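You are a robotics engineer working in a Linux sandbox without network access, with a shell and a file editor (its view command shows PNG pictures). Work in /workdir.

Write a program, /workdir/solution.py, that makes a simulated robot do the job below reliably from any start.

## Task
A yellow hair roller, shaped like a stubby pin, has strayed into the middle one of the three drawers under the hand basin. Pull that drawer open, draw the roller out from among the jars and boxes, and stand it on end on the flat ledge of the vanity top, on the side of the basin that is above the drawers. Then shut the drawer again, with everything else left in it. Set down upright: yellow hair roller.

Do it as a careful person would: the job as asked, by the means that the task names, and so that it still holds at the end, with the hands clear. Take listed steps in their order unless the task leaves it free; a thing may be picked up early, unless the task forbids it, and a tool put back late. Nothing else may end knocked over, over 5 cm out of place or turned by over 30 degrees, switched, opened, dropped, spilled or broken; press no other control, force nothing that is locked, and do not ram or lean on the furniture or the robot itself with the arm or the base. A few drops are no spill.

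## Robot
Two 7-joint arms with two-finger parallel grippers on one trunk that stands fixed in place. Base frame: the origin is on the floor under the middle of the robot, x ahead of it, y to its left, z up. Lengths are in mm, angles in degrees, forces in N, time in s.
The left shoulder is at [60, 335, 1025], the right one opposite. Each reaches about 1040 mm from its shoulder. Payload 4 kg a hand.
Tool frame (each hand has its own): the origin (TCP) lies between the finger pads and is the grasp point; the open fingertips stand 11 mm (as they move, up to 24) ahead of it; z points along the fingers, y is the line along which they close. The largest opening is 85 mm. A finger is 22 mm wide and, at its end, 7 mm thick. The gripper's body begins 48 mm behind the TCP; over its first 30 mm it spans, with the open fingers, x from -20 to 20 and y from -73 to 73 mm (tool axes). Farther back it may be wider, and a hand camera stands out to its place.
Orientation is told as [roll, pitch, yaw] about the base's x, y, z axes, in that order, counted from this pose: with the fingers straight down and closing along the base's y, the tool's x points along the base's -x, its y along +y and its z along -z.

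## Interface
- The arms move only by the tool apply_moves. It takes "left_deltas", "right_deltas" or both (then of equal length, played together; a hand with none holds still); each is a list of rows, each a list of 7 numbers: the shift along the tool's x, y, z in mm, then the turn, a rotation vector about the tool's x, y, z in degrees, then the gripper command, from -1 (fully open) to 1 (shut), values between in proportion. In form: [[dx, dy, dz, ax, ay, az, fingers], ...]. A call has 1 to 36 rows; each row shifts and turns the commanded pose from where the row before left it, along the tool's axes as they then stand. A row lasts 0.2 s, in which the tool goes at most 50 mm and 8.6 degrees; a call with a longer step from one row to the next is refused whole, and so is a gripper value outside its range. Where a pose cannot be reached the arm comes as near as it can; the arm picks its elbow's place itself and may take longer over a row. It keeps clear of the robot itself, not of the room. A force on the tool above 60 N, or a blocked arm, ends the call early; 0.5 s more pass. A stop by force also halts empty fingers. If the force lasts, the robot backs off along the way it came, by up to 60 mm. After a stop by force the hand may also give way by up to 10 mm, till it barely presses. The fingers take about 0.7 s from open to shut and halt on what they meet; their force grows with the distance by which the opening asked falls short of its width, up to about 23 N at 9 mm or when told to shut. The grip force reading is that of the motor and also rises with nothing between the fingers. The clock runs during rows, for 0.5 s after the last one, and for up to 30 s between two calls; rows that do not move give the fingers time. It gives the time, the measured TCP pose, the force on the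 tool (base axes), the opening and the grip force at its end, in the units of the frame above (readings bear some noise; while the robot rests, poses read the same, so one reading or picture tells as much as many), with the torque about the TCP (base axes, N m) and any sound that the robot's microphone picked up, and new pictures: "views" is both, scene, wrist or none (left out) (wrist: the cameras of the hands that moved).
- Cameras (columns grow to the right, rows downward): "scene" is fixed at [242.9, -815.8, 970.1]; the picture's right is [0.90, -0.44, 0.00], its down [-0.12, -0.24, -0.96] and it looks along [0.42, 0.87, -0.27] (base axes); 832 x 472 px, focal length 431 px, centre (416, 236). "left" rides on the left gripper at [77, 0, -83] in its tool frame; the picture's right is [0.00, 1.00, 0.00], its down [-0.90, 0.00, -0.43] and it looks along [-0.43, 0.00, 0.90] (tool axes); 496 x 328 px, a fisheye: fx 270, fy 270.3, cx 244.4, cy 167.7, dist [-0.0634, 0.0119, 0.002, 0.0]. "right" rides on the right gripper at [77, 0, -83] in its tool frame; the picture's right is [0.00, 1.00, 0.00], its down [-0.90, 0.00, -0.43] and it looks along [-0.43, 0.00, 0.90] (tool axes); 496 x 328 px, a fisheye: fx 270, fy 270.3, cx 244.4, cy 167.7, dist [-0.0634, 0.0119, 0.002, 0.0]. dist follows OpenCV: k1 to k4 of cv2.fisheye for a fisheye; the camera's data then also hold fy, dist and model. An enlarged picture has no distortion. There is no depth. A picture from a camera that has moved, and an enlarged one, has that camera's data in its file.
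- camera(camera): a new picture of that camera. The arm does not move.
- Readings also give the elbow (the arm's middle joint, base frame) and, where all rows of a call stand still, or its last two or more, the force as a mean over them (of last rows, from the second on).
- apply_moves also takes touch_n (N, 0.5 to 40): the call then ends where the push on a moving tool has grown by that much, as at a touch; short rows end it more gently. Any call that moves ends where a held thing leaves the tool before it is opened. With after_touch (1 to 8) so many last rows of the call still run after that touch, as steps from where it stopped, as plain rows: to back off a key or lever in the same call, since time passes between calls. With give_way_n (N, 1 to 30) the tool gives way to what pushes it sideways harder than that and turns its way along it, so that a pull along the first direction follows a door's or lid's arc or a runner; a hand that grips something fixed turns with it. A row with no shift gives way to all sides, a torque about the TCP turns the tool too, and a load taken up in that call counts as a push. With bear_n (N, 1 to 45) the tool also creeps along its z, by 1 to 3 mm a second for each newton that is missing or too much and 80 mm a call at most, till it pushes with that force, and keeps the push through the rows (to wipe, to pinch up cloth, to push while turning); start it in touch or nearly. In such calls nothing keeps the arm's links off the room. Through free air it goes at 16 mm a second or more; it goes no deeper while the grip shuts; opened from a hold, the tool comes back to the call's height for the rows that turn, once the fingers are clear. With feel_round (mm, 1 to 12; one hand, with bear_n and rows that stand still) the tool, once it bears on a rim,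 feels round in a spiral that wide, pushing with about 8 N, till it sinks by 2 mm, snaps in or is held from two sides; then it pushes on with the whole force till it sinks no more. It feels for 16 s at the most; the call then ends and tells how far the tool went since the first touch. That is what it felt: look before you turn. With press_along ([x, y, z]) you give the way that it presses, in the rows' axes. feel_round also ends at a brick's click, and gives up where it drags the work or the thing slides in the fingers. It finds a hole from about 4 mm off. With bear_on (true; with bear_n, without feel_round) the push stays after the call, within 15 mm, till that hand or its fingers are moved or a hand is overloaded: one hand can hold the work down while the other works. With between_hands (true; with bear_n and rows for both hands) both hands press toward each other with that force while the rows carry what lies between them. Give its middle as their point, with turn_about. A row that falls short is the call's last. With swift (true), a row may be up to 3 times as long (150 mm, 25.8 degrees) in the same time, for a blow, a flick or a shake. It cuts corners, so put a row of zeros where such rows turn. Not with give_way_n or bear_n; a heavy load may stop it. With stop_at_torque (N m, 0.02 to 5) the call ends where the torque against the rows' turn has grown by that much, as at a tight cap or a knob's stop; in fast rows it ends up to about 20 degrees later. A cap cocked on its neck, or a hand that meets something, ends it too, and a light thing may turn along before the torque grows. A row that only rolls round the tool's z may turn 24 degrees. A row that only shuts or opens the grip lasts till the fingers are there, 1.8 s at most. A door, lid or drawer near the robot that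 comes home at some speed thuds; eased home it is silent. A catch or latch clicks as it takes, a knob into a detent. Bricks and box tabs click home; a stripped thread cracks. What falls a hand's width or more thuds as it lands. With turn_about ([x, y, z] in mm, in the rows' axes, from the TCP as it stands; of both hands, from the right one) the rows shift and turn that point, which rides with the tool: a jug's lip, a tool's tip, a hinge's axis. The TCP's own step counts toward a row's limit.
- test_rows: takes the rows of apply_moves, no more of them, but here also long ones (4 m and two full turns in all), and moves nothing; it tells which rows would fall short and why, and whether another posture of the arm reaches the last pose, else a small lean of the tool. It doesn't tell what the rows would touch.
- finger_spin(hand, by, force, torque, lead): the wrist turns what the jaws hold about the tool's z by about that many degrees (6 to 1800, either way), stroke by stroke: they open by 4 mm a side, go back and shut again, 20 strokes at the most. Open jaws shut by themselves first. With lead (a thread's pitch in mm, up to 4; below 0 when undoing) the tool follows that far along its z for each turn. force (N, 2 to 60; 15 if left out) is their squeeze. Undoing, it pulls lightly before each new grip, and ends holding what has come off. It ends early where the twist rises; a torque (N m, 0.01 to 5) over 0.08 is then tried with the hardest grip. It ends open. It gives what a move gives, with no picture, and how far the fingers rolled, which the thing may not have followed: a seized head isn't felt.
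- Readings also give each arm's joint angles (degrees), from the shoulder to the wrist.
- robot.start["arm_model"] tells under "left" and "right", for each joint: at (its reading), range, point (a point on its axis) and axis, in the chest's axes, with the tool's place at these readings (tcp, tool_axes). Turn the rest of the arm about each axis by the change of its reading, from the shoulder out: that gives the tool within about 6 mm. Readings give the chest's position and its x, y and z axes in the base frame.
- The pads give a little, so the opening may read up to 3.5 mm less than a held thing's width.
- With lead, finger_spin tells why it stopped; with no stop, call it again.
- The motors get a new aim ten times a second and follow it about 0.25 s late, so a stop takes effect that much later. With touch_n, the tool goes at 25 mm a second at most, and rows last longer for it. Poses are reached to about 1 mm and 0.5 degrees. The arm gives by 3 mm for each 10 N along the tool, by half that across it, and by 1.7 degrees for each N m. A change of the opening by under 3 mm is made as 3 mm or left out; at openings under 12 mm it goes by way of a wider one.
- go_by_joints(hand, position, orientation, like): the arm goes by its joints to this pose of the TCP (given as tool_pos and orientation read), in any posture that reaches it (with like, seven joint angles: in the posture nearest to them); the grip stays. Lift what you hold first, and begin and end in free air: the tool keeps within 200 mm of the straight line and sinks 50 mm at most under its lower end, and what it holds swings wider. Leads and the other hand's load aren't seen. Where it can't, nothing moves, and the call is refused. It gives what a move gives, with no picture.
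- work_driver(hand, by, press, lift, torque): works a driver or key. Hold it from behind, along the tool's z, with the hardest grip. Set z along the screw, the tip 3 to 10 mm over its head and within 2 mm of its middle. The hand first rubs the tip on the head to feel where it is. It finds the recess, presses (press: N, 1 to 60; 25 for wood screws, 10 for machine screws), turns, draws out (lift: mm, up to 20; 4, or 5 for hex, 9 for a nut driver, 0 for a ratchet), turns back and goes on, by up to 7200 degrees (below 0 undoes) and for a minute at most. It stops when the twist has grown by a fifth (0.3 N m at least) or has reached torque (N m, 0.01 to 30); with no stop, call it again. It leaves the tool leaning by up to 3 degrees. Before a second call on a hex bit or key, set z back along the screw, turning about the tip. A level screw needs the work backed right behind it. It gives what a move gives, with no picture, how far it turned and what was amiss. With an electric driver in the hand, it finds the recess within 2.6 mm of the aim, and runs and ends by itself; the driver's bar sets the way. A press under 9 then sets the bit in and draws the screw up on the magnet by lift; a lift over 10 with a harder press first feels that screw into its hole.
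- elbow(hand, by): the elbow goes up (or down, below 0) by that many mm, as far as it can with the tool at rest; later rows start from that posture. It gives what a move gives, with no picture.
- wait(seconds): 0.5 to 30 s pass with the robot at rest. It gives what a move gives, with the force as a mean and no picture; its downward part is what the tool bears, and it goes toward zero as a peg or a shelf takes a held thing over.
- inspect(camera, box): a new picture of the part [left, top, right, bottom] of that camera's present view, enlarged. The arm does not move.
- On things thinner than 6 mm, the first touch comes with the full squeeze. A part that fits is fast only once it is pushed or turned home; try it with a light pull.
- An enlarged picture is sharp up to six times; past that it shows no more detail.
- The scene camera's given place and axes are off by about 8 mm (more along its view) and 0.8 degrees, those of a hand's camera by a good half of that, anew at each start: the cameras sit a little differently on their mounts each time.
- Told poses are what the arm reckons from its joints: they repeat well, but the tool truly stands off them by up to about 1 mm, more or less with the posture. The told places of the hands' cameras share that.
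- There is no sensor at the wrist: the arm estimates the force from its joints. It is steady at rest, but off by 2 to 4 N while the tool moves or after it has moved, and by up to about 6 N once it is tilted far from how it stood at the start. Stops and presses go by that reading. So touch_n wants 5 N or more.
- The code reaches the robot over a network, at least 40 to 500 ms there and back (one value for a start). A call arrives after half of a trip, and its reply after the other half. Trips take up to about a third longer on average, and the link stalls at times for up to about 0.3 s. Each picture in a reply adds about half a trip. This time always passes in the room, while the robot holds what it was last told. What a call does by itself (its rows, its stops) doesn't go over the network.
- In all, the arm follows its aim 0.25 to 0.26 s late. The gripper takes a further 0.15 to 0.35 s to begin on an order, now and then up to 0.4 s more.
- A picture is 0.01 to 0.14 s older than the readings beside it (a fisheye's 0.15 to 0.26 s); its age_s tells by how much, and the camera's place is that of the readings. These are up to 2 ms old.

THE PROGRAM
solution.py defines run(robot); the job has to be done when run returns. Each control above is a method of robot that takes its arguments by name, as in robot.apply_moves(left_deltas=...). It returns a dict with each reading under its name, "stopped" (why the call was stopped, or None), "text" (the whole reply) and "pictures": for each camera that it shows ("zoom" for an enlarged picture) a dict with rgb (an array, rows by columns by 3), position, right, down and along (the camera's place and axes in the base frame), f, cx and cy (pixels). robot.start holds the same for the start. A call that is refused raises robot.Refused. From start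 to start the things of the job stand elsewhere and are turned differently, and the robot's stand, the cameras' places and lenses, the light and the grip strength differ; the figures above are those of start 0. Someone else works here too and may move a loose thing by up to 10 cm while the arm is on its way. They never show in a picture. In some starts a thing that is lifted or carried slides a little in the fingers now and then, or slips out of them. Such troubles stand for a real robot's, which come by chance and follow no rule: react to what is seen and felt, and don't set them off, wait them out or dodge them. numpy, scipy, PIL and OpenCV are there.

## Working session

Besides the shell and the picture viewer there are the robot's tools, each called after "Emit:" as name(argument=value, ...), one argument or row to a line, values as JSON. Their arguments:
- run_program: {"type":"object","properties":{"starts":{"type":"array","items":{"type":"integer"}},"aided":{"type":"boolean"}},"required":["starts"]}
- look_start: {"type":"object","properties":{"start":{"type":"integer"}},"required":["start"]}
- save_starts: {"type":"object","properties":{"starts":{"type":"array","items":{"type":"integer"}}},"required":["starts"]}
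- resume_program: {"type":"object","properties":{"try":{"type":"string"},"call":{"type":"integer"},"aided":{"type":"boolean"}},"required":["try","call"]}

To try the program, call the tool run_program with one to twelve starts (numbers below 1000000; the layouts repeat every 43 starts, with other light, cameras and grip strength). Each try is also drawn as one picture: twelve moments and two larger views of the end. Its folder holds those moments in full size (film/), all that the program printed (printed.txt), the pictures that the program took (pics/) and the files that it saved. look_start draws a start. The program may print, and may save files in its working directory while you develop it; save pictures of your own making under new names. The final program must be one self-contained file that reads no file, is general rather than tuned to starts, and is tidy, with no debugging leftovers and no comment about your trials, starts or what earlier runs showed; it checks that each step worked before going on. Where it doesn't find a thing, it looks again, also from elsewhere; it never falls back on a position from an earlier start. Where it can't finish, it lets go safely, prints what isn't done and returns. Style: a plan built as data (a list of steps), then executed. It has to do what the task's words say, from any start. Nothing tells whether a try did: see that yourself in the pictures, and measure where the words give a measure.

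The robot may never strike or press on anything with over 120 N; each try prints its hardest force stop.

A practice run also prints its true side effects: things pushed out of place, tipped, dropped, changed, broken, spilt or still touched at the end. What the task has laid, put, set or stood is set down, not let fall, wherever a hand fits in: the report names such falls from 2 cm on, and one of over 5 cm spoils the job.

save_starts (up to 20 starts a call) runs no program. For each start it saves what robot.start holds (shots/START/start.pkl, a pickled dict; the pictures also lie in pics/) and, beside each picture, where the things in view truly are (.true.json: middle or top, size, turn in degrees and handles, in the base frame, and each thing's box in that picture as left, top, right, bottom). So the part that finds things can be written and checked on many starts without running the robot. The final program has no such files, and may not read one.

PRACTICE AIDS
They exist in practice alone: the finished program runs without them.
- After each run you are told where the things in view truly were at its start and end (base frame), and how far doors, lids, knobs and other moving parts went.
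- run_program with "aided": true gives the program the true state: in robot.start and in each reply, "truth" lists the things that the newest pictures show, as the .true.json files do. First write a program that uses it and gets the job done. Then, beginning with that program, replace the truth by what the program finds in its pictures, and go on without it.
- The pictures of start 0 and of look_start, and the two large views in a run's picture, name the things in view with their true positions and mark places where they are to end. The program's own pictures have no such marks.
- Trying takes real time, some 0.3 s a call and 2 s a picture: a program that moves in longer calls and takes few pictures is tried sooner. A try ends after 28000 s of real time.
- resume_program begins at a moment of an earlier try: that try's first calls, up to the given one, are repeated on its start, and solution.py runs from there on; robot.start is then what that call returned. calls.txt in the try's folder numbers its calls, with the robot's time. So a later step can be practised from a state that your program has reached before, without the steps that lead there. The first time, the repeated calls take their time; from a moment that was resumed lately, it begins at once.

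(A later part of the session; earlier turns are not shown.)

```bash
cd /workdir; cat src/c_see*
```

```text
# ---------------------------------------------------------------- seeing

class View:
    """A picture with its camera."""

    def __init__(self, picture, correction=0.0):
        self.rgb = cv2.GaussianBlur(picture["rgb"].astype(np.float32), (0, 0), 0.7)
        self.position = np.asarray(picture["position"], float) + correction
        self.axes = np.array([picture[k] for k in ("right", "down", "along")], float)
        self.focal = np.array([picture["f"], picture.get("fy", picture["f"])])
        self.centre = np.array([picture["cx"], picture["cy"]]) - 0.5
        self.dist = picture["dist"] if picture.get("model") == "fisheye" else None

    def _stretch(self, angle):
        return 1 + sum(k * angle ** (2 * i + 2) for i, k in enumerate(self.dist))

    def project(self, points):
        local = (np.asarray(points, float) - self.position) @ self.axes.T
        side, ahead = local[..., :2], local[..., 2:]
        if self.dist is None:
            return self.centre + self.focal * side / np.maximum(ahead, 1e-6)
        angle = np.minimum(np.arctan2(np.linalg.norm(side, axis=-1, keepdims=True), ahead), 1.6)
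        return self.centre + self.focal * unit(side) * angle * self._stretch(angle)

    def rays(self, pixels):
        side = (np.asarray(pixels, float) - self.centre) / self.focal
        size = np.linalg.norm(side, axis=-1, keepdims=True)
        angle = np.arctan(size)
        if self.dist is not None:
            for _ in range(8):
                angle = size / self._stretch(angle)
        return np.concatenate([unit(side) * np.sin(angle), np.cos(angle)], axis=-1) @ self.axes

    def sample(self, channel, points):
        """The channel's values where the points appear; nan outside the picture."""
        pixels = self.project(points)
        return map_coordinates(channel, [pixels[..., 1], pixels[..., 0]], order=1, cval=np.nan)

    def log_grey(self):
        return np.log(self.rgb.mean(axis=2) + 8)

    def warmth(self):
        red, green, blue = np.moveaxis(self.rgb, 2, 0)
        return ((red + green) / 2 - blue) / ((red + green + blue) / 3 + 25)

    def yellowness(self):
        red, green, blue = np.moveaxis(self.rgb, 2, 0)
        return (np.minimum(red, green) - blue - np.abs(red - 1.15 * green) / 2) / (np.maximum(red, green) + 15)

    def has_hue(self, low, high):
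        hue, saturation, _ = np.moveaxis(cv2.cvtColor(self.rgb / 255, cv2.COLOR_RGB2HSV), 2, 0)
        return ((low < hue) & (hue < high) & (saturation > 0.3)).astype(np.float32)


def without_gaps(mask):
    return cv2.morphologyEx(mask.astype(np.uint8), cv2.MORPH_CLOSE, np.ones((3, 3), np.uint8))


def climb(score, tries, step):
    """The best of the tries, refined, with its score."""
    first = tries[np.argmax(score(tries))]
    simplex = np.vstack([first, first + step * np.eye(len(first))])
    best = minimize(lambda p: -score(p[None])[0], first, method="Nelder-Mead",
                    options=dict(initial_simplex=simplex, xatol=0.05, fatol=1e-5))
    return best.x, -best.fun


def camera_offset(view, tcp, axes, opening):
    """How far the hand camera sits from its told place (tool axes), by the edges of the open pads."""
    along = np.linspace(0.1, 0.9, 12)[:, None]
    tip = linkage(opening)[0, 1]
    edges, outward = [], []
    for y in (-opening / 2, opening / 2):
        corner = np.array([-11.0, y, tip])
        edges += [corner + along * 22 * X, corner - along * 34 * UP]
        outward += [np.tile(UP, (12, 1)), np.tile(-X, (12, 1))]
    edges, outward = np.vstack(edges), np.vstack(outward) * 1.5
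    grey = view.log_grey()

    def score(offsets):
        light, dark = (view.sample(grey, tcp + (edges + s * outward - offsets[:, None]) @ axes.T) for s in (1, -1))
        return np.nan_to_num(np.tanh(light - dark)).mean(axis=1)

    steps = np.arange(-15, 15.1, 1.5)
    offset, contrast = climb(score, grid(steps, steps, steps), 1.0)
    return offset if contrast > 0.15 else None


def knob_contrast(view, warmth, places, height, inner, outer):
    """How much warmer in colour a knob's head at each place would be than the drawer front round it."""
    centres = np.c_[places, np.full(len(places), height)]
    ring = turn(X, np.arange(0, 360, 15)) @ Y
    head, front = (view.sample(warmth, centres[:, None] + radius * ring) for radius in (inner, outer))
    return np.nan_to_num(np.clip(head - front, -0.12, 0.12)).mean(axis=1)


def find_knob_column(view):
    """The middle one of three knobs that stand one above the other, or None."""
    warmth = view.warmth()

    def score(places):
        each = [knob_contrast(view, warmth, places, KNOB_HEIGHT + i * KNOB_SPACING, 7, 30) for i in (-1, 0, 1)]
        return np.mean(each, axis=0) + np.min(each, axis=0)

    place, contrast = climb(score, grid(np.arange(520, 950, 6), np.arange(-300, 450, 5)), 3.0)
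    return np.r_[place, KNOB_HEIGHT] if contrast > 0.06 else None


def find_knob(view, guess, within):
    """The middle of the knob's head, by its outline, at most so far in x from the guess; or None."""
    warmth = view.warmth()

    def score(places):
        return np.mean([knob_contrast(view, warmth, places, KNOB_HEIGHT, KNOB_RADIUS - gap, KNOB_RADIUS + gap)
                        for gap in (1.0, 2.5)], axis=0)

    place, contrast = climb(score, guess[:2] + grid(np.arange(-within, within, 2), np.arange(-24, 25, 2)), 1.5)
    return np.r_[place, KNOB_HEIGHT] if contrast > 0.025 else None


def find_contents(views, room):
    """Boxes round the teal cartons and the blue-lidded jars, whose tops most views show at the same place."""
    xs, ys = np.arange(48, 312, 3), np.arange(-150, 151, 3)
    boxes = []
    for hues, height in (((150, 198), 40), ((202, 240), 71)):
        tops = room.open_knob + grid(xs, ys, [DRAWER_FLOOR + height])
        shown = np.array([view.sample(view.has_hue(*hues), tops) for view in views])
        seen = np.nansum(shown, axis=0) > 0.55 * np.isfinite(shown).sum(axis=0)
        count, labels = cv2.connectedComponents(without_gaps(seen.reshape(len(xs), -1)))
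        patches = [tops[labels.ravel() == label] for label in range(1, count)]
        boxes += [np.array([p.min(axis=0) - [4, 4, height], p.max(axis=0) + [4, 4, 0]]) for p in patches if len(p) > 40]
    return boxes


# ---------------------------------------------------------------- seeing the roller

Sighting = namedtuple("Sighting", "view rays")  # rays through the roller's outline
GOOD_FIT, FAIR_FIT, YELLOW = 0.4, 0.55, 0.28


def yellow_patch(view, zone):
    """The outline, in pixels, of the largest yellow patch that may lie in the zone (a box); or None."""
    yellowness = view.yellowness()
    usual = np.median(np.r_[yellowness[yellowness > YELLOW], 0])
    mask = without_gaps(yellowness > max(YELLOW, 0.7 * usual))  # the roller's mirror image in the top is paler
    patches = cv2.findContours(mask, cv2.RETR_EXTERNAL, cv2.CHAIN_APPROX_NONE)[0]
    for patch in sorted(patches, key=cv2.contourArea, reverse=True):
        pixels = patch[:, 0].astype(float)
        sight_line = view.position + np.arange(40, 900, 5)[:, None] * view.rays(pixels.mean(axis=0))
        if cv2.contourArea(patch) > 30 and box_distance(sight_line, *zone).min() < 0:
            return pixels
    return None


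def ring_distance(along, across, half, radius):
    along, across = np.abs(along) - half, across - radius
    return np.hypot(np.maximum(along, 0), np.maximum(across, 0)) + np.minimum(np.maximum(along, across), 0)


def outline_misses(roller, origin, rays):
    """By how much each ray passes the spool (above 0) or cuts into it (below 0)."""
    depths = (rays @ (roller.centre - origin))[:, None] + np.arange(-34, 34.1, 1.0)
    points = origin - roller.centre + depths[..., None] * rays[:, None]
    along = points @ roller.axis
    across = np.sqrt(np.maximum(np.sum(points ** 2, axis=-1) - along ** 2, 0))
    waist = ring_distance(along, across, ROLLER_HALF, WAIST_RADIUS)
    flanges = ring_distance(np.abs(along) - ROLLER_HALF + FLANGE / 2, across, FLANGE / 2, ROLLER_RADIUS)
    return np.minimum(waist, flanges).min(axis=1)


def fit_roller(sightings, guess, shifts, turns=(), stiffness=0.0):
    """The guess, shifted and its axis swung along the given directions till it fits the outlines; and the misfit."""
    shifts, turns = np.reshape(shifts, (-1, 3)), np.reshape(turns, (-1, 3))
    # Each camera may stand a little off its told place, at a price.
    prices = np.repeat([stiffness, 3 * stiffness, 0.7], [len(shifts), len(turns), 3 * len(sightings)])

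    def unpack(values):
        shift, swing, slack = np.split(values, [len(shifts), len(shifts) + len(turns)])
        return Roller(guess.centre + shift @ shifts, unit(guess.axis + swing @ turns / ROLLER_HALF)), slack.reshape(-1, 3)

    def residuals(values):
        roller, slacks = unpack(values)
        misses = np.concatenate([outline_misses(roller, view.position + slack, rays)
                                 for (view, rays), slack in zip(sightings, slacks)])
        # Where something hides a part of the roller, the outline cuts in: that counts for little.
        return np.r_[np.where(misses < 0, 0.8 * np.tanh(misses / 0.8), misses), prices * values]

    def slopes(values):
        return np.transpose([residuals(values + step) for step in 0.2 * np.eye(len(values))] - residuals(values)) / 0.2

    fit = least_squares(residuals, np.zeros(len(prices)), slopes, loss="soft_l1", x_scale=3.0, max_nfev=25)
    return unpack(fit.x)[0], np.sqrt(np.mean(fit.fun ** 2))


def freedoms(roller):
    """The directions in which a roller that stands, lies or leans can shift, and those in which its axis can swing."""
    if abs(roller.axis[2]) > 0.9999:
        return [X, Y], []
    if abs(roller.axis[2]) < 0.0001:
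        return [X, Y], across_axis(roller.axis)[:1]
    return np.eye(3), across_axis(roller.axis)


def locate_roller(room, sightings):
    """The roller's pose from its outlines in two or more views, and the misfit."""
    normals = [np.eye(3) - np.outer(d, d) for d in (unit(rays.mean(axis=0)) for _, rays in sightings)]
    centre = np.linalg.solve(sum(normals), sum(n @ view.position for n, (view, _) in zip(normals, sightings)))
    axes = [UP, *(turn(UP, np.arange(0, 180, 20)) @ X), *(turn(UP, np.arange(0, 360, 30)) @ unit(X + UP))]
    guesses = sorted((Roller(centre, axis) for axis in axes),
                     key=lambda g: sum(np.abs(outline_misses(g, view.position, rays)).mean() for view, rays in sightings))
    roller, misfit = min((fit_roller(sightings, g, np.eye(3), across_axis(g.axis)) for g in guesses[:4]), key=lambda f: f[1])
    for axis, height in ((UP, ROLLER_HALF), (unit(roller.axis * [1, 1, 0]), ROLLER_RADIUS)):
        resting = Roller(np.r_[roller.centre[:2], room.support_under(roller.centre) + height], axis)
        if abs(axis @ roller.axis) > np.cos(np.radians(8)) and abs(resting.centre[2] - roller.centre[2]) < 9:
            roller, misfit = fit_roller(sightings, resting, *freedoms(resting))
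    return roller, misfit


def clear_of_pads(sighting, pose, opening):
    """The sighting without its outline on the pads, which glow yellow beside the roller."""
    view, rays = sighting
    points = (view.position + np.arange(60, 190, 2)[:, None, None] * rays - pose.place) @ pose.axes
    points[..., 1] = np.abs(points[..., 1])
    pad = [-11, opening / 2, -60], [11, opening / 2 + 7, linkage(opening)[0, 1]]
    return Sighting(view, rays[box_distance(points, *pad).min(axis=0) > 2.5])


def locate_in_hand(sighting, pose, held):
    """The pose of a roller that lay so in the fingers and may have slid since, and the misfit."""
    view, rays = sighting
    if len(rays) < 10:
        return None, np.inf
    x, y, z = pose.axes.T

    def slid(dx, dz, angle):
        return Roller(pose.place + pose.axes @ held.centre + dx * x + dz * z, turn(y, angle) @ pose.axes @ held.axis)

    def refined(guess):
        return fit_roller([sighting], guess, [x, z], np.cross(y, guess.axis), stiffness=0.1)

    fit = refined(slid(0, 0, 0))
    if fit[1] > GOOD_FIT:
        steps = np.arange(-36, 37, 6)
        guesses = sorted(itertools.starmap(slid, grid(steps, steps, np.arange(-60, 61, 15))),
                         key=lambda guess: np.abs(outline_misses(guess, view.position, rays)).mean())
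        fit = min(fit, *map(refined, guesses[:4]), key=lambda f: f[1])
    return fit


def hollow_vote(roller, sighting):
    """Above 0 if the view shows that the axis points to the hollow end, below 0 if away from it; 0 if it shows no end."""
    view = sighting.view
    toward = unit(view.position - roller.centre)
    end = np.sign(toward @ roller.axis)
    face = fit_roller([sighting], roller, across_axis(toward))[0].centre + end * ROLLER_HALF * roller.axis
    facing = end * roller.axis @ unit(view.position - face)
    ring = turn(roller.axis, np.arange(0, 360, 20)) @ across_axis(roller.axis)[0]
    if facing < 0.2 or np.mean(view.sample(view.yellowness(), face + 10 * ring) > YELLOW) < 0.8:
        return 0.0
    rim, *hollow = view.sample(view.log_grey(), face + np.multiply.outer([9.0, 6.5, 5.5, 4.5], ring))
    return end * facing * (np.nanmedian(rim - np.min(hollow, axis=0)) - 0.09)
```

```bash
cd /workdir; cat src/d_plan* src/e_hand*
```

```text
# ---------------------------------------------------------------- planning grips

# A way to hold the roller: how it lies in tool axes before and after the fingers shut.
Hold = namedtuple("Hold", "before after opening width cost")
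# A pose of the tool, and what it is for: the hold that it takes, or the place where it leaves the roller.
Option = namedtuple("Option", "cost pose purpose")
SPINS = turn(X, np.arange(0, 360, 7.5))
REGRIP_COST = 40


def lean_and_heading(axes):
    """The tool's lean from straight down (a rotation vector) and its heading within the wrist's range."""
    fingers = axes[..., 2]
    lean = unit(np.cross(-UP, fingers)) * np.radians(angle_between(-UP, fingers))[..., None]
    upright = Rotation.from_rotvec(-lean).as_matrix() @ axes
    return lean, (np.degrees(np.arctan2(-upright[..., 0, 1], upright[..., 1, 1])) + 45) % 360 - 45


def axis_points(roller):
    return roller.centre + np.arange(-ROLLER_HALF, ROLLER_HALF)[:, None] * roller.axis


def length_between_pads(held, beyond=0):
    x, _, z = axis_points(held).T
    return np.sum((np.abs(x) < 11) & (-13 < z) & (z < 23 + beyond))


def side_hold(angle, depth, rise, skew, margin):
    """The pads on the roller's sides, the hand at an angle to its axis; None if they would cover too little."""
    axis = turn(Y, -angle) @ -UP
    before, after = (Roller(depth * UP - rise * a, a) for a in (unit(axis + np.tan(np.radians(skew)) * Y), axis))
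    x, y, _ = np.abs(axis_points(before).T)
    opening, covered = 2 * np.ceil(ROLLER_RADIUS + margin + y[x < 17].max()), length_between_pads(after)
    cost = 0.35 * max(32 - covered, 0) + 0.3 * abs(rise) + 0.25 * (depth - 8) + 0.7 * abs(skew) + 0.5 * (10 - margin)
    return Hold(before, after, opening, 2 * ROLLER_RADIUS, cost) if covered >= 16 else None


def end_hold(depth, side, margin):
    """The pads on the roller's ends."""
    roller = Roller(depth * UP, side * Y)
    return Hold(roller, roller, 2 * (ROLLER_HALF + margin), 2 * ROLLER_HALF, 0.4 * depth + 0.5 * (10 - margin))


@functools.lru_cache
def all_holds():
    angles, margins = [*range(-165, 180, 15), 37, 52, 68], (4, 10)
    holds = [side_hold(*p) for p in itertools.product(angles, (8, 12, 15, 19), (-16, -6, 2, 10, 17), (-22, -11, 0, 11, 22), margins)]
    holds += [end_hold(*p) for p in itertools.product((12, 19), (-1, 1), margins)]
    return sorted(filter(None, holds), key=lambda hold: hold.cost)


def by_cost(options):
    return sorted(options, key=lambda option: option.cost)


def rated_poses(room, places, axes, shape):
    """The poses that will do, the best first: those where the hand has room and the arm is at ease."""
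    stretch = np.linalg.norm(places - HAND_LENGTH * axes[..., 2] - SHOULDER, axis=1)
    able = np.flatnonzero((stretch < ARM_LENGTH) & (stretch > 300) & (axes[:, 2, 2] < 0.3))
    options = []
    for i, clear in zip(able, room.clearance(places[able], axes[able], shape)):
        if clear > 1 and (twist := abs(lean_and_heading(axes[i])[1] - 135)) < 170:
            cost = 40 * np.exp(-clear / 4) + max(stretch[i] - 680, 0) ** 2 / 200 + twist / 40 + 15 * max(axes[i, 2, 2] + 0.3, 0)
            options.append(Option(cost, Pose(places[i], axes[i]), None))
    return by_cost(options)


def poses_for(room, held, roller, shape):
    """The tool's poses, all round the roller's axis, that bring a roller so held to that place."""
    in_tool, in_room = (np.vstack([r.axis, across_axis(r.axis)]) for r in (held, roller))
    axes = in_room.T @ SPINS @ in_tool
    return [option._replace(purpose=roller) for option in rated_poses(room, roller.centre - axes @ held.centre, axes, shape)]


def ways_to_stand(room, held, shape):
    """The options for standing the held roller on the ledge."""
    goals = [Roller(room.knob + spot + ROLLER_HALF * UP, UP) for spot in (LEDGE_SPOT, FRONT_LEDGE_SPOT)]
    return by_cost(option._replace(cost=option.cost + 4 * rank)
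                   for rank, goal in enumerate(goals) for option in poses_for(room, held, goal, shape))


def rests_near(room, place):
    """The roller lying this way or that, or on either end, at the open spot that is on the level of the place."""
    spot = room.open_spot(place)
    lying = [Roller(spot + ROLLER_RADIUS * UP, axis) for axis in turn(UP, np.arange(0, 360, 30)) @ X]
    return lying + [Roller(spot + ROLLER_HALF * UP, axis) for axis in (UP, -UP)]


def ways_to_grip(room, roller):
    """The options for gripping the roller. A hold that can only put it down for a new grip costs much more."""
    grips, best, rests = [], np.inf, rests_near(room, roller.centre)
    for hold in all_holds():
        if hold.cost > best + 3:
            break
        shape = hand_shape(hold.opening, hold.width)
        poses = poses_for(room, hold.before, roller, shape)
        stands = poses and ways_to_stand(room, hold.after, shape)
        if stands or (poses and any(poses_for(room, hold.after, rest, shape) for rest in rests)):
            extra = hold.cost + (stands[0].cost if stands else REGRIP_COST)
            grips += [Option(cost + extra, pose, hold) for cost, pose, _ in poses]
            best = min(best, poses[0].cost + extra)
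    return by_cost(grips)


def ways_to_regrip(room, held, shape, place, tried):
    """The options for resting the held roller in a way not yet tried, rated by the grip then to be had."""
    options = []
    for rest in rests_near(room, place):
        poses = poses_for(room, held, rest, shape)
        if poses and all(angle_between(rest.axis, other.axis) > 10 for other in tried):
            for grip in ways_to_grip(room, rest)[:1]:
                options += [option._replace(cost=option.cost / 2 + grip.cost) for option in poses]
    return by_cost(options)


def ways_to_view(room, roller):
    """The options for looking at either end of the roller from close by."""
    options = []
    for end, depth, slant, spin in grid((1, -1), (110, 180), (54, 68), range(0, 360, 45)):
        centre = np.array([10.0, 0.0, depth])
        toward = unit(CAMERA - centre)
        seen = Roller(centre, end * turn(toward, spin) @ turn(Y, slant) @ toward)
        for option in poses_for(room, seen, roller, hand_shape(OPEN)):
            sight_line = np.linspace(roller.centre + end * ROLLER_HALF * roller.axis, option.pose.place + option.pose.axes @ CAMERA)
            if room.distance(sight_line[4:]).min() > 6:
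                options.append(option)
    return by_cost(options)


def points_on_top(roller, toward):
    """Points on the roller's upper side, from its middle to the end that lies that way."""
    centre, axis = roller
    if abs(axis[2]) > 0.97:
        return [centre + ROLLER_HALF * UP + ahead * unit(toward) for ahead in (0, 8)]
    ridge = centre + ROLLER_RADIUS * unit(UP - axis[2] * axis)
    return [ridge + np.copysign(along, axis @ toward) * axis + ahead * unit(toward) for ahead, along in grid((-2, 7), (0, 11, 22))]


def ways_to_press(room, points):
    """The options for setting the lowest part of the shut fingertips on one of the points, the earlier the better."""
    leans = np.arange(-42, 43, 7)
    axes = np.array([tool_axes(roll, pitch, 0) @ turn(UP, twist)
                     for roll, pitch, twist in grid(leans, leans, range(0, 360, 30))])
    lowest = np.einsum("nij,nj->ni", axes, linkage(0)[0, 1] * UP - unit(axes[:, 2] * [11, 7, 0]) * [11, 7, 0])
    for point in points:
        options = rated_poses(room, point - lowest, axes, hand_shape(0))
        yield from varied(by_cost(Option(cost + 0.4 * angle_between(pose.axes[:, 2], -UP), pose, None)
                                  for cost, pose, _ in options))


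def varied(options, shunned=()):
    """The first dozen options whose poses are unlike each other and unlike the shunned ones."""
    seen = list(shunned)
    for option in options:
        place, axes = option.pose
        if all(np.abs(axes - other.axes).max() > 0.2 or np.linalg.norm(place - other.place) > 15 for other in seen):
            seen.append(option.pose)
            yield option
        if len(seen) == len(shunned) + 12:
            return


# ---------------------------------------------------------------- planning ways

def shifted(pose, by):
    return Pose(pose.place + by, pose.axes)


def backed_off(pose, distance=70.0):
    return shifted(pose, -distance * pose.axes[:, 2])


def swung(pose, by):
    """The pose with the fingers moved by so much, and the wrist as little as may be."""
    pivot = np.cross(pose.axes[:, 2], by) / HAND_LENGTH
    return Pose(pose.place + by, Rotation.from_rotvec(pivot).as_matrix() @ pose.axes)


def raised_to(pose, z):
    return shifted(pose, max(z - pose.place[2], 0) * UP)


def blend(a, b, share):
    """The pose that share of the way from a to b; the wrist turns within its range."""
    (lean_a, heading_a), (lean_b, heading_b) = lean_and_heading(a.axes), lean_and_heading(b.axes)
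    lean = Rotation.from_rotvec(lean_a + share * (lean_b - lean_a)).as_matrix()
    return Pose(a.place + share * (b.place - a.place), lean @ tool_axes(0, 0, heading_a + share * (heading_b - heading_a)))


def swing_between(a, b):
    """No less than the angle through which the tool turns from a to b."""
    (lean_a, heading_a), (lean_b, heading_b) = lean_and_heading(a.axes), lean_and_heading(b.axes)
    return np.degrees(np.linalg.norm(lean_b - lean_a)) + abs(heading_b - heading_a)


def subdivide(way, step, swing):
    """The way as poses that lie at most a step and a swing apart."""
    poses = [way[0]]
    for a, b in zip(way, way[1:]):
        count = int(np.ceil(max(np.linalg.norm(b.place - a.place) / step, swing_between(a, b) / swing) - 1e-6))
        poses += [blend(a, b, (i + 1) / count) for i in range(count)]
    return poses


def possible_ways(room, start, goal):
    """Ways from start to goal. Between drawer and top they rise over the drawer, so that nothing can fall to the floor."""
    front, back = sorted((start, goal), key=lambda pose: pose.place[0])
    if front.place[0] < room.knob[0] - 30 < back.place[0]:
        for rise, shares in itertools.product((65, 130), ((0, 0), (0, 0.5), (0, 1), (0.5, 0.5), (0.5, 1), (1, 1))):
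            ends = raised_to(front, room.knob[2] + 150), raised_to(back, room.knob[2] + TOP + rise)
            shaft = [Pose(np.r_[(room.open_knob + DRAWER_SPOT)[:2], end.place[2]], blend(front, back, share).axes)
                     for end, share in zip(ends, shares)]
            way = [front, ends[0], *shaft, ends[1], back]
            yield way if front is start else way[::-1]
    else:
        yield [start, goal]
        for z in max(start.place[2], goal.place[2]) + np.array([0, 60, 130, 190]):
            yield [start, raised_to(start, z), raised_to(goal, z), goal]


def clearance_along(room, way, shape):
    places, axes = map(np.array, zip(*subdivide(way, 12, 3)))
    return room.clearance(places, axes, shape)


def is_clear(room, way, shape):
    return clearance_along(room, way, shape).min() > 0.5


def clear_ways(room, start, goal, shape):
    """The ways on which the shape touches nothing, the shortest and roomiest first."""
    rated = []
    for way in possible_ways(room, start, goal):
        clear = clearance_along(room, way, shape)
        if clear.min() > min(6, clear[0] - 0.5, max(clear[-1] - 0.5, 0.5)):
            rated.append((np.sum(1 + 20 * np.exp(-np.maximum(clear, 0) / 6)), way[1:]))
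    return [way for _, way in sorted(rated, key=lambda pair: pair[0])]


# ---------------------------------------------------------------- driving a hand

class Hand:
    """One arm with its gripper and camera. A move that does not end as asked raises Trouble."""

    def __init__(self, robot, side):
        self.robot, self.side, self.reading = robot, side, robot.start
        self.arm = Arm(robot.start["arm_model"][side], robot.start["chest position"])
        self.asked_opening = OPEN
        self.camera_offset = None

    @property
    def pose(self):
        return Pose(np.array(self.reading[f"{self.side}_tool_pos"], float), tool_axes(*self.reading[f"{self.side}_orientation"]))

    @property
    def opening(self):
        return float(np.clip(self.reading[f"{self.side}_width"], 0, OPEN))

    @property
    def joints(self):
        return np.array(self.reading[f"{self.side}_joint angles"], float)

    def is_holding(self):
        return self.asked_opening == 0 and self.opening > 12

    def elbow_is_in(self):
        """Whether the elbow has swung toward the trunk, which it would meet as the hand goes down."""
        return self.joints[2] > 10

    def _rows(self, poses):
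        grip = np.interp(self.asked_opening, [0, 1, OPEN], [1, 0.99, -1])
        rows = [[*a.axes.T @ (b.place - a.place), *Rotation.from_matrix(a.axes.T @ b.axes).as_rotvec(degrees=True), grip]
                for a, b in zip(poses, poses[1:])]
        return {f"{self.side}_deltas": np.array(rows).tolist()}

    def can_follow(self, way, room):
        """Whether the arm reaches along the way, with its forearm clear of the room."""
        forearms = self.arm.forearm_along(self.joints, subdivide([self.pose, *way], 12, 3))
        clear = room.distance(forearms).min(axis=1) - FOREARM_RADIUS
        if clear.min() < min(FOREARM_MARGIN, clear[0] - 3):
            return False
        poses = subdivide([self.pose, *way], 150, 30)
        return len(poses) < 2 or "fall short" not in self.robot.test_rows(**self._rows(poses[:37]))["text"]

    def miss(self, goal):
        return np.linalg.norm(self.pose.place - goal.place)

    def push(self, *way, step, **options):
        """Go through the poses, against a load if need be. Tells whether a touch (touch_n) ended the move."""
        poses = subdivide([self.pose, *way], step, 7.0)[1:]
        for first in range(0, len(poses), 36):
            part = poses[first:first + 36]
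            self.reading = self.robot.apply_moves(**self._rows([self.pose, *part]), **options)
            stopped = self.reading["stopped"]
            if stopped and "as much as was asked" in stopped:
                return True
            if stopped or self.miss(part[-1]) > 20:
                raise Trouble(stopped or "the arm fell short")
        return False

    def move(self, *way, step=40.0):
        """Go through the poses in free air, and make up for what is left at the end."""
        self.push(*way, step=step)
        if self.miss(way[-1]) > 2.5:
            self.push(way[-1], step=10)
        if self.miss(way[-1]) > 6:
            raise Trouble("the hand did not get to its goal")

    def wipe(self, goal, force):
        """Move the tool while it presses downward."""
        rows = self._rows(subdivide([self.pose, goal], 5, 7))
        self.reading = self.robot.apply_moves(**rows, bear_n=force, press_along=(-self.pose.axes[2]).tolist())

    def go_by_joints(self, place, orientation, like):
        self.reading = self.robot.go_by_joints(hand=self.side, position=place, orientation=orientation, like=like)
        if self.reading["stopped"]:
            raise Trouble(self.reading["stopped"])

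    def fingers(self, opening):
        if opening != self.asked_opening:
            self.asked_opening = opening
            self.reading = self.robot.apply_moves(**self._rows([self.pose, self.pose]))

    def _view(self, picture):
        return View(picture, 0.0 if self.camera_offset is None else self.pose.axes @ self.camera_offset)

    def look(self):
        return self._view(self.robot.camera(camera=self.side)["pictures"][self.side])

    def zoom(self, view, middle, half):
        """An enlargement of the square of pixels round the middle."""
        size = view.rgb.shape[1::-1]
        box = np.clip([middle - half, middle + half], 0, size).astype(int).ravel().tolist()
        return self._view(self.robot.inspect(camera=self.side, box=box)["pictures"]["zoom"])

    def sight_roller(self, view, zone):
        """A sharp outline of the roller, if the view shows all of it in the zone; else None."""
        pixels = yellow_patch(view, zone)
        size = np.array(view.rgb.shape[1::-1])
        if pixels is None or pixels.min() < 2 or np.any(pixels.max(axis=0) > size - 3):
            return None
        zoom = self.zoom(view, (pixels.min(axis=0) + pixels.max(axis=0)) / 2, max(0.7 * np.ptp(pixels, axis=0).max(), 42))
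        pixels = yellow_patch(zoom, zone)
        return None if pixels is None else Sighting(zoom, zoom.rays(pixels[np.linspace(0, len(pixels) - 1, 70).astype(int)]))
```

```bash
cd /workdir; cat src/f_steps*
```

```text
# ---------------------------------------------------------------- the job

PARKED, ALOFT = np.array([[400.0, -420.0, 1030.0], [570.0, 20.0, 980.0]])
# Poses from which the drawer fronts are seen, and a posture that keeps the elbow clear of the trunk.
SURVEYS = [([420, 60, 760], [0, -25, 0]), ([400, 160, 720], [0, -30, -10]), ([400, -40, 720], [0, -30, 10])]
SURVEY_POSTURE = [15, 45, -25, 120, 130, 25, 40]
KNOB_OPENING, KNOB_GRIP = 56.0, np.array([-2.0, 0.0, 2.0])
LIFT = 35 * UP

# Where the roller may be: a zone, and the hand's places and orientations for looking there, all from the knob.
Area = namedtuple("Area", "zone looks views_wanted")
IN_DRAWER = Area([[40, -160, DRAWER_FLOOR], [340, 160, 30]],
                 [([150, -60, 250], [0, 0, 0]), ([170, 70, 230], [0, 0, 0]), ([190, -60, 230], [0, 25, 90]),
                  ([130, 40, 230], [0, 10, 90]), ([110, -90, 250], [0, 15, 150])], 3)
ON_TOP = Area([[0, -215, TOP - 130], [430, 560, TOP + 60]],
              [([60, -100, TOP + 150], [0, 35, 150]), ([0, -20, TOP + 120], [0, 55, 150]),
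               ([120, 120, TOP + 150], [0, 35, 180]), ([60, 60, TOP + 130], [0, 50, 190])], 2)


class Job:
    """What is known so far."""

    def __init__(self, robot):
        self.robot, self.hand = robot, Hand(robot, "left")
        self.room = None
        self.knob = None  # where the middle drawer's knob was last
        self.roller = None  # where the roller was last seen
        self.held = None  # the roller in tool axes, while it is in the hand
        self.goal = None  # where it is being carried
        self.failed_grips = []  # poses of the tool
        self.rests = []  # how the roller has been put down for a new grip
        self.nudges = 0
        self.on_knob = False

    def is_loaded(self):
        return self.held is not None and self.hand.is_holding()


def hand_with_load(job):
    shape = hand_shape(round(job.hand.opening))
    if job.held is None:
        return shape
    line = job.held.centre + np.linspace(-1, 1, 5)[:, None] * (ROLLER_HALF - 9) * job.held.axis
    return np.vstack([shape, balls(line, ROLLER_RADIUS)])


def try_travel(job, goal, then=()):
    """Go to the goal by a clear way, if the arm can follow that and the poses that come then."""
    for way in clear_ways(job.room, job.hand.pose, goal, hand_with_load(job))[:3]:
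        if job.hand.can_follow([*way, *then], job.room):
            job.hand.move(*way, step=40 if job.held is None else 28)
            return True
    return False


def clear_the_way(job):
    other = Hand(job.robot, "right")
    other.move(Pose(PARKED, other.pose.axes))


def find_drawer(job):
    for place, orientation in SURVEYS:
        job.hand.go_by_joints(place, orientation, SURVEY_POSTURE)
        job.knob = find_knob_column(job.hand.look())
        if job.knob is not None:
            return
    raise Trouble("the drawers' knobs are not in sight")


def face_drawers(job):
    """Go before the drawers, where there is room to swing the elbow out."""
    (place, orientation), now = SURVEYS[0], job.hand.pose
    free_air = [Pose(np.array(place, float), tool_axes(*orientation)), Pose(ALOFT, tool_axes(*orientation)), Pose(ALOFT, now.axes)]
    if job.room and not any(try_travel(job, pose) for pose in free_air):
        raise Trouble("there is no way back to the drawers")
    job.hand.go_by_joints(place, orientation, SURVEY_POSTURE)


def poses_before_knob(knob):
    """A far and a near pose for looking at the knob. Close to the trunk, the hand comes more from above."""
    far_pitch, near_pitch = np.interp(knob[0], [450, 600], [-20, -35]), np.interp(knob[0], [360, 460], [-22, -38])
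    return (Pose(np.r_[max(knob[0] - 145, 350), knob[1], knob[2] + 190], tool_axes(0, far_pitch, 0)),
            Pose(knob + [-12, 0, 55], tool_axes(0, near_pitch, 0)))


def look_at_knob(job, within):
    hand = job.hand
    hand.fingers(OPEN)
    if hand.camera_offset is None:
        hand.camera_offset = camera_offset(hand.look(), *hand.pose, hand.opening)
    view = hand.look()
    knob = find_knob(view, job.knob, within)
    if knob is not None:
        knob = find_knob(hand.zoom(view, view.project(knob), 70), knob, 10)
    if knob is None:
        raise Trouble("the knob is not in sight")
    job.knob = knob


def take_knob(job):
    hand = job.hand
    let_go(job)
    if hand.elbow_is_in():
        face_drawers(job)
    hand.move(poses_before_knob(job.knob)[0])
    look_at_knob(job, 60)
    hand.move(poses_before_knob(job.knob)[1])
    look_at_knob(job, 24)
    job.room = job.room or Room(job.knob)
    pitch = np.interp(job.room.open_knob[0], [360, 410], [-30, -37])  # leaves room for the wrist at the pull's end
    hand.fingers(KNOB_OPENING)
    job.on_knob = True
    hand.move(Pose(job.knob + KNOB_GRIP, tool_axes(0, pitch, 0)), step=15)
    hand.fingers(0)
    if not 24 < hand.opening < 37:
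        raise Trouble("the fingers missed the knob")
    if hand.elbow_is_in():
        raise Trouble("the elbow is in the way")


def slide_drawer(job, x, **options):
    """Move the gripped knob toward this x."""
    hand = job.hand
    try:
        hand.push(shifted(hand.pose, (x - job.knob[0]) * X), **options)
    finally:
        job.knob = np.r_[(hand.pose.place - KNOB_GRIP)[:2], KNOB_HEIGHT]
    if hand.opening < 22:
        raise Trouble("the knob slipped out of the fingers")


def leave_knob(job):
    job.hand.fingers(KNOB_OPENING)
    job.hand.move(poses_before_knob(job.knob)[1], step=20)
    job.on_knob = False


def pull_drawer(job):
    end = job.room.open_knob[0]
    slide_drawer(job, end + 6, step=15, give_way_n=5)
    slide_drawer(job, end - 12, step=3, touch_n=10)
    job.room = Room(np.r_[job.room.knob[0], job.knob[1:]])
    leave_knob(job)
    look_at_knob(job, 40)
    if abs(job.knob[0] - end) > 9:
        raise Trouble("the drawer is not fully open")
    job.hand.move(poses_before_knob(job.knob)[0])


def search(job, area, origin):
    """Look over the area; gives the views and the sightings of the roller."""
    views, sightings = [], []
    for place, orientation in area.looks:
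        if len(sightings) == area.views_wanted:
            break
        if job.hand.elbow_is_in():
            face_drawers(job)
        if try_travel(job, Pose(origin + place, tool_axes(*orientation))):
            job.hand.fingers(OPEN)
            views.append(job.hand.look())
            sightings += filter(None, [job.hand.sight_roller(views[-1], origin + np.array(area.zone))])
    return views, sightings


def sight_near(job, place):
    sighting = job.hand.sight_roller(job.hand.look(), [place - 35, place + 35])
    if sighting is None:
        raise Trouble("the roller is not where it was")
    return sighting


def look_at_end(job):
    """The vote on the hollow end from a view that is chosen to show an end; 0 if there is none."""
    views = (pose for _, pose, _ in varied(ways_to_view(job.room, job.roller)) if try_travel(job, pose))
    votes = (hollow_vote(job.roller, sight_near(job, job.roller.centre)) for _ in itertools.islice(views, 3))
    return next(filter(None, votes), 0.0)


def find_roller(job):
    let_go(job)
    room = job.room
    areas = [(IN_DRAWER, room.open_knob), (ON_TOP, room.knob)]
    for area, origin in areas if job.hand.pose.place[0] < room.knob[0] - 30 else areas[::-1]:
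        views, sightings = search(job, area, origin)
        if area is IN_DRAWER and views:
            room.contents = find_contents(views, room)
        if len(sightings) > 1:
            job.roller, misfit = locate_roller(room, sightings)
            if misfit > FAIR_FIT:
                raise Trouble("the views of the roller do not agree")
            if (sum(hollow_vote(job.roller, sighting) for sighting in sightings) or look_at_end(job)) < 0:
                job.roller = Roller(job.roller.centre, -job.roller.axis)
            return
    job.hand.push(backed_off(job.hand.pose, 30), step=5, touch_n=8)
    raise Trouble("the roller is not in sight")


def nudge_roller(job):
    """Press the shut fingertips lightly on the roller, at another point each time, and draw it toward the open."""
    hand = job.hand
    drag = 36 * unit((job.room.open_spot(job.roller.centre) - job.roller.centre) * [1, 1, 0])
    hand.fingers(0)
    for _, pose, _ in ways_to_press(job.room, np.roll(points_on_top(job.roller, drag), -job.nudges, axis=0)):
        stroke = [shifted(pose, 30 * UP), pose, swung(pose, drag)]
        if is_clear(job.room, stroke, hand_shape(0)) and try_travel(job, stroke[0], then=stroke[1:]):
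            job.nudges += 1
            hand.push(shifted(pose, -8 * UP), step=3, touch_n=6)
            hand.wipe(swung(hand.pose, drag), force=7)
            hand.move(shifted(hand.pose, 45 * UP), step=15)
            return


def hover_over_roller(job):
    """Bring the hand before the roller, ready for the best grip that the arm can reach."""
    grips = (Option(cost, pose, hold) for cost, pose, hold in ways_to_grip(job.room, job.roller)
             if is_clear(job.room, [backed_off(pose), pose, shifted(pose, LIFT)], hand_shape(hold.opening)))
    for _, pose, hold in varied(grips, job.failed_grips):
        job.hand.fingers(hold.opening)
        if try_travel(job, backed_off(pose), then=[pose, shifted(pose, LIFT)]):
            return hold, pose
    nudge_roller(job)
    raise Trouble("there was no room for the fingers round the roller")


def aim_at_roller(job):
    """Hover before the roller and look again from there, till the grip fits what is seen."""
    for looks_left in (2, 1, 0):
        hold, pose = hover_over_roller(job)
        job.failed_grips.append(pose)  # till it has proved good
        before = job.roller
        job.roller, misfit = fit_roller([sight_near(job, before.centre)], before, *freedoms(before), stiffness=0.1)
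        shift = job.roller.centre - before.centre
        if misfit > FAIR_FIT or np.linalg.norm(shift) > 12:
            raise Trouble("the roller does not look as it did")
        if not looks_left or (np.linalg.norm(shift) < 2.5 and angle_between(before.axis, job.roller.axis) < 5):
            return hold, shifted(pose, shift)
        job.failed_grips.pop()


def grasp_roller(job):
    hand = job.hand
    hold, pose = aim_at_roller(job)
    hand.move(backed_off(pose, 55))
    hand.push(pose, step=4, touch_n=8)
    if hand.miss(pose) < 4:
        hand.fingers(0)
    if not hand.is_holding() or abs(hand.opening + 1 - hold.width) > 4:
        hand.fingers(hold.opening)
        hand.move(backed_off(hand.pose), step=15)
        raise Trouble("the fingers did not get round the roller")
    job.held = hold.after
    hand.move(shifted(hand.pose, LIFT), step=15)
    look_at_load(job)
    if length_between_pads(job.held, beyond=5) < 12:
        raise Trouble("the roller hangs at the fingertips")
    job.failed_grips.pop()


def look_at_load(job):
    """See how the roller now lies in the fingers; gives its pose in the room."""
    if not job.is_loaded():
        raise Trouble("the hand is empty")
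    place, axes = pose = job.hand.pose
    sighting = clear_of_pads(sight_near(job, place + axes @ job.held.centre), pose, job.hand.opening)
    roller, misfit = locate_in_hand(sighting, pose, job.held)
    if misfit > FAIR_FIT:
        raise Trouble("the roller sits askew in the fingers")
    job.held = Roller(axes.T @ (roller.centre - place), axes.T @ roller.axis)
    return roller


def release_opening(job):
    return min(round(job.hand.opening) + 22, OPEN)


def carry_to(job, options):
    shape = hand_shape(release_opening(job))
    for _, pose, goal in varied(o for o in options if is_clear(job.room, [o.pose, shifted(o.pose, 2 * LIFT)], shape)):
        if try_travel(job, shifted(pose, LIFT), then=[pose, shifted(pose, 2 * LIFT)]):
            job.goal = goal
            return True
    return False


def carry_roller(job):
    """Carry the roller to the ledge or, if this hold will not stand it up, to where a better one can be had."""
    room = job.room
    if not job.is_loaded():
        raise Trouble("the hand is empty")
    shape = hand_shape(release_opening(job), job.hand.opening)
    if carry_to(job, ways_to_stand(room, job.held, shape)):
        return
    if carry_to(job, ways_to_regrip(room, job.held, shape, job.hand.pose.place, job.rests[-3:])):
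        job.rests.append(job.goal)
        return
    job.failed_grips.append(shifted(job.hand.pose, -LIFT))
    raise Trouble("there is no way to carry the roller")


def set_down(job):
    """Lower the roller till it is felt to rest at the height where it should, then let go."""
    hand = job.hand
    for _ in range(3):
        roller = look_at_load(job)
        if angle_between(roller.axis, job.goal.axis) > 10:
            raise Trouble("the roller has turned in the fingers")
        resting = shifted(hand.pose, (job.goal.centre - roller.centre) * UP)
        if not hand.push(shifted(resting, -12 * UP), step=3, touch_n=6):
            raise Trouble("the roller met nothing to rest on")
        if hand.pose.place[2] < resting.place[2] + 5:
            break
    release_roller(job)


def release_roller(job):
    job.hand.fingers(release_opening(job))
    job.held = None
    job.hand.move(shifted(job.hand.pose, 2 * LIFT), step=15)


def check_roller(job):
    place = job.roller.centre - ROLLER_HALF * UP - job.room.knob
    if angle_between(job.roller.axis, UP) > 8 or box_distance(place, *LEDGE) > 0:
        raise Trouble("the roller does not stand on the ledge yet")


def push_drawer(job):
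    home = job.room.knob[0]
    slide_drawer(job, max(home - 22, job.knob[0]), step=15, give_way_n=5)
    for _ in range(2):  # the first push may end at the catch
        slide_drawer(job, home + 12, step=1.5, touch_n=12)
    leave_knob(job)
    look_at_knob(job, 40)
    if job.knob[0] < home - 4:
        raise Trouble("the drawer is not shut")


def withdraw(job):
    job.hand.move(poses_before_knob(job.knob)[0])


def let_go(job):
    """Leave the hand empty and free, with whatever it held at rest."""
    hand = job.hand
    if job.on_knob:
        leave_knob(job)
    elif job.held is not None:
        if hand.is_holding():
            hand.push(Pose(np.r_[hand.pose.place[:2], job.room.floor], hand.pose.axes), step=5, touch_n=7)
        release_roller(job)


# Each step checks its own result. On trouble the plan goes on from the step named, as long as tries are left.
Step = namedtuple("Step", "name action on_trouble tries")
PLAN = [
    Step("move the right hand aside", clear_the_way, "move the right hand aside", 3),
    Step("find the middle drawer", find_drawer, "find the middle drawer", 3),
    Step("take its knob", take_knob, "take its knob", 5),
    Step("pull the drawer open", pull_drawer, "take its knob", 5),
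    Step("find the roller", find_roller, "find the roller", 12),
    Step("grasp the roller", grasp_roller, "find the roller", 40),
    Step("carry it to the ledge", carry_roller, "find the roller", 40),
    Step("set it down", set_down, "carry it to the ledge", 20),
    Step("look at it again", find_roller, "look at it again", 12),
    Step("check that it stands", check_roller, "grasp the roller", 30),
    Step("return to the drawer", face_drawers, "return to the drawer", 3),
    Step("take the knob again", take_knob, "take the knob again", 5),
    Step("push the drawer shut", push_drawer, "take the knob again", 5),
    Step("withdraw the hand", withdraw, "withdraw the hand", 3),
]


def attempt(name, action, job):
    try:
        action(job)
        return True
    except (Trouble, job.robot.Refused) as trouble:
        print(f"Could not {name}: {trouble}.")
        return False


def run(robot):
    job, names = Job(robot), [step.name for step in PLAN]
    failures, index = dict.fromkeys(names, 0), 0
    while index < len(PLAN):
        step = PLAN[index]
        if attempt(step.name, step.action, job):
            index += 1
            continue
        failures[step.name] += 1
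        index = names.index(step.on_trouble)
        if failures[step.name] == step.tries:
            attempt("let go", let_go, job)
            print("Not done:", "; ".join(names[index:]))
            return
    print("The roller stands on the ledge and the drawer is shut.")
```

```bash
cd /workdir; cat dev/shim.py; cat dev/brief.sh; cat dev/sub.py; ls runs | tail -20; awk 'length>120{c++} END{print c" lines over 120"}' src/*.py; awk 'length>120{print FILENAME": "FNR": "length}' src/*.py
```

```text
# ======== development shim
import time as _time, json as _json
np.set_printoptions(precision=1, suppress=True, linewidth=200)
_truth = {}
def _note(*a):
    open('notes.txt', 'a').write(' '.join(map(str, a)) + '\n')
class _Spy:
    def __init__(s, robot): s._r = robot; s.start = robot.start; s.Refused = robot.Refused; s._see(robot.start); s.n = 0
    def _see(s, r):
        for t in r.get('truth') or []: _truth[t['name']] = t
    def __getattr__(s, name):
        def call(**kw):
            r = getattr(s._r, name)(**kw); s._see(r); s.n += 1
            if name in ('apply_moves', 'go_by_joints'):
                odd = [l for l in r['text'].split('\n') if any(w in l for w in ('reach', 'heard', 'leant'))]
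                _note('   ', s.n, name[:5], len(kw.get('left_deltas', [])), 't', r['clock'], r['left_tool_pos'], r['left_orientation'], 'F', r['left_force'], 'w', r['left_width'], 'J', np.round(r['left_joint angles']).astype(int), r['stopped'] or '', *odd)
            if name == 'test_rows' and 'short' in r['text']: _note('   ', s.n, 'test', r['text'][:90].replace('\n', ' '))
            return r
        return call
def _rs(r): return 'c%s a%s' % (r.centre, np.round(r.axis * 100).astype(int))
def _tr():
    t = _truth.get('yellow hair roller'); return t and (t['centre'], 'tilt', t['tilt'], 'yaw', t['yaw'])
def _wrap(name, show):
    f = globals()[name]
    def g(*a, **k):
        t = _time.process_time(); r = f(*a, **k); _note('  ', name, show(r, *a), 'cpu %.1f' % (_time.process_time() - t)); return r
    globals()[name] = g
_wrap('locate_roller', lambda r, room, s: (_rs(r[0]), 'rel', (r[0].centre - room.open_knob).round().tolist(), 'misfit %.2f' % r[1], len(s), 'TRUE', _tr()))
_wrap('look_at_load', lambda r, job: (_rs(r), 'held', _rs(job.held), 'TRUE', _tr()))
_wrap('look_at_knob', lambda r, job, w: (job.knob, job.hand.camera_offset, 'TRUE', _truth.get('vanity second drawer', {}).get('handles')))
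_wrap('find_contents', lambda r, v, room: [(b - room.open_knob)[:, :2].T.ravel().astype(int).tolist() for b in r])
_wrap('hover_over_roller', lambda r, job: ('hold', _rs(r[0].before), 'open %.0f cost %.1f' % (r[0].opening, r[0].cost), 'clear', job.room.clearance(r[1].place[None], r[1].axes[None], hand_shape(r[0].opening, r[0].width))))
_wrap('locate_in_hand', lambda r, s, p, h: ('misfit %.2f' % r[1], r[0] and _rs(r[0]), 'TRUE', _tr()))
_wrap('nudge_roller', lambda r, job: '')
_fit = fit_roller
def fit_roller(s, g, *a, **k):
    r = _fit(s, g, *a, **k)
    if k.get('stiffness') and abs(a[0][0][0]) == 1: _note('   fit', _rs(r[0]), 'shift', r[0].centre - g.centre, 'misfit %.2f' % r[1], 'TRUE', _tr())
    return r
_wrap('look_at_end', lambda r, job: '%.2f' % r)
_attempt = attempt
def attempt(name, action, job):
    def act(job):
        try: action(job)
        except Exception as e: _note('FAILED', name, ':', str(e)[:90]); raise
    _note('STEP', name); return _attempt(name, act, job)
_run = run
def run(robot): _run(_Spy(robot))
_wrap('carry_to', lambda r, job, o: (r, len(o), r and (_rs(job.goal), 'lean', np.round(lean_and_heading(job.hand.pose.axes)[0] * 57.3), 'head %.0f' % lean_and_heading(job.hand.pose.axes)[1])))
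#!/bin/bash
# brief.sh run... : the notes without plain moves
for r in "$@"; do echo "== $r"; grep -v -E '^STEP|look_at_knob|find_contents|look_at_load| test |   fit |carry_to \(False, 0|locate_in_hand \(.misfit 0.[0-3]|dropped on purpose|does not stand on the ledge yet|nudge_roller' /workdir/runs/$r/notes.txt | awk '!/ apply | go_by / || /reach|leant|limit|blocked/' | sed "s/array//g; s/'//g; s/cpu.*//; s/, tilt,/ t/; s/, yaw,/ y/; s/F \[[^]]*\]//; s/(left hand): //; s/; the comm.*//; s/\.[0-9]\b//g; s/  */ /g; s/hover_over_roller (hold,/hold/; s/locate_roller (c\[[^]]*\]/loc/; s/, TRUE.* t \([0-9]*\) y.*/ t\1/; s/carry_to (True, [0-9]*, (/to /; s/misfit //; s/there was no room.*/NUDGE/; s/, lean, (\([^)]*\))/ \1/" | cut -c1-${W:-150}; done
def sub(f,a,b):
    f='/workdir/src/'+f if '/' not in f else f
    s=open(f).read(); assert s.count(a)==1,(f,a,s.count(a)); open(f,'w').write(s.replace(a,b))
027_start15
028_start15
028_start20
029_start15
029_start17
029_start20
029_start21
029_start23
029_start6
030_start14
030_start15
030_start16
030_start18
030_start20
030_start21
031_start15
031_start16
031_start17
031_start20
031_start6
17 lines over 120
src/b_room.py: 102: 124
src/c_see.py: 179: 122
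src/c_see.py: 210: 122
src/c_see.py: 211: 125
src/c_see.py: 251: 122
src/d_plan.py: 47: 133
src/d_plan.py: 63: 128
src/d_plan.py: 72: 125
src/d_plan.py: 124: 132
src/d_plan.py: 136: 131
src/d_plan.py: 187: 123
src/d_plan.py: 206: 123
src/e_hand.py: 14: 129
src/e_hand.py: 33: 121
src/e_hand.py: 103: 122
src/e_hand.py: 105: 125
src/f_steps.py: 73: 131
```

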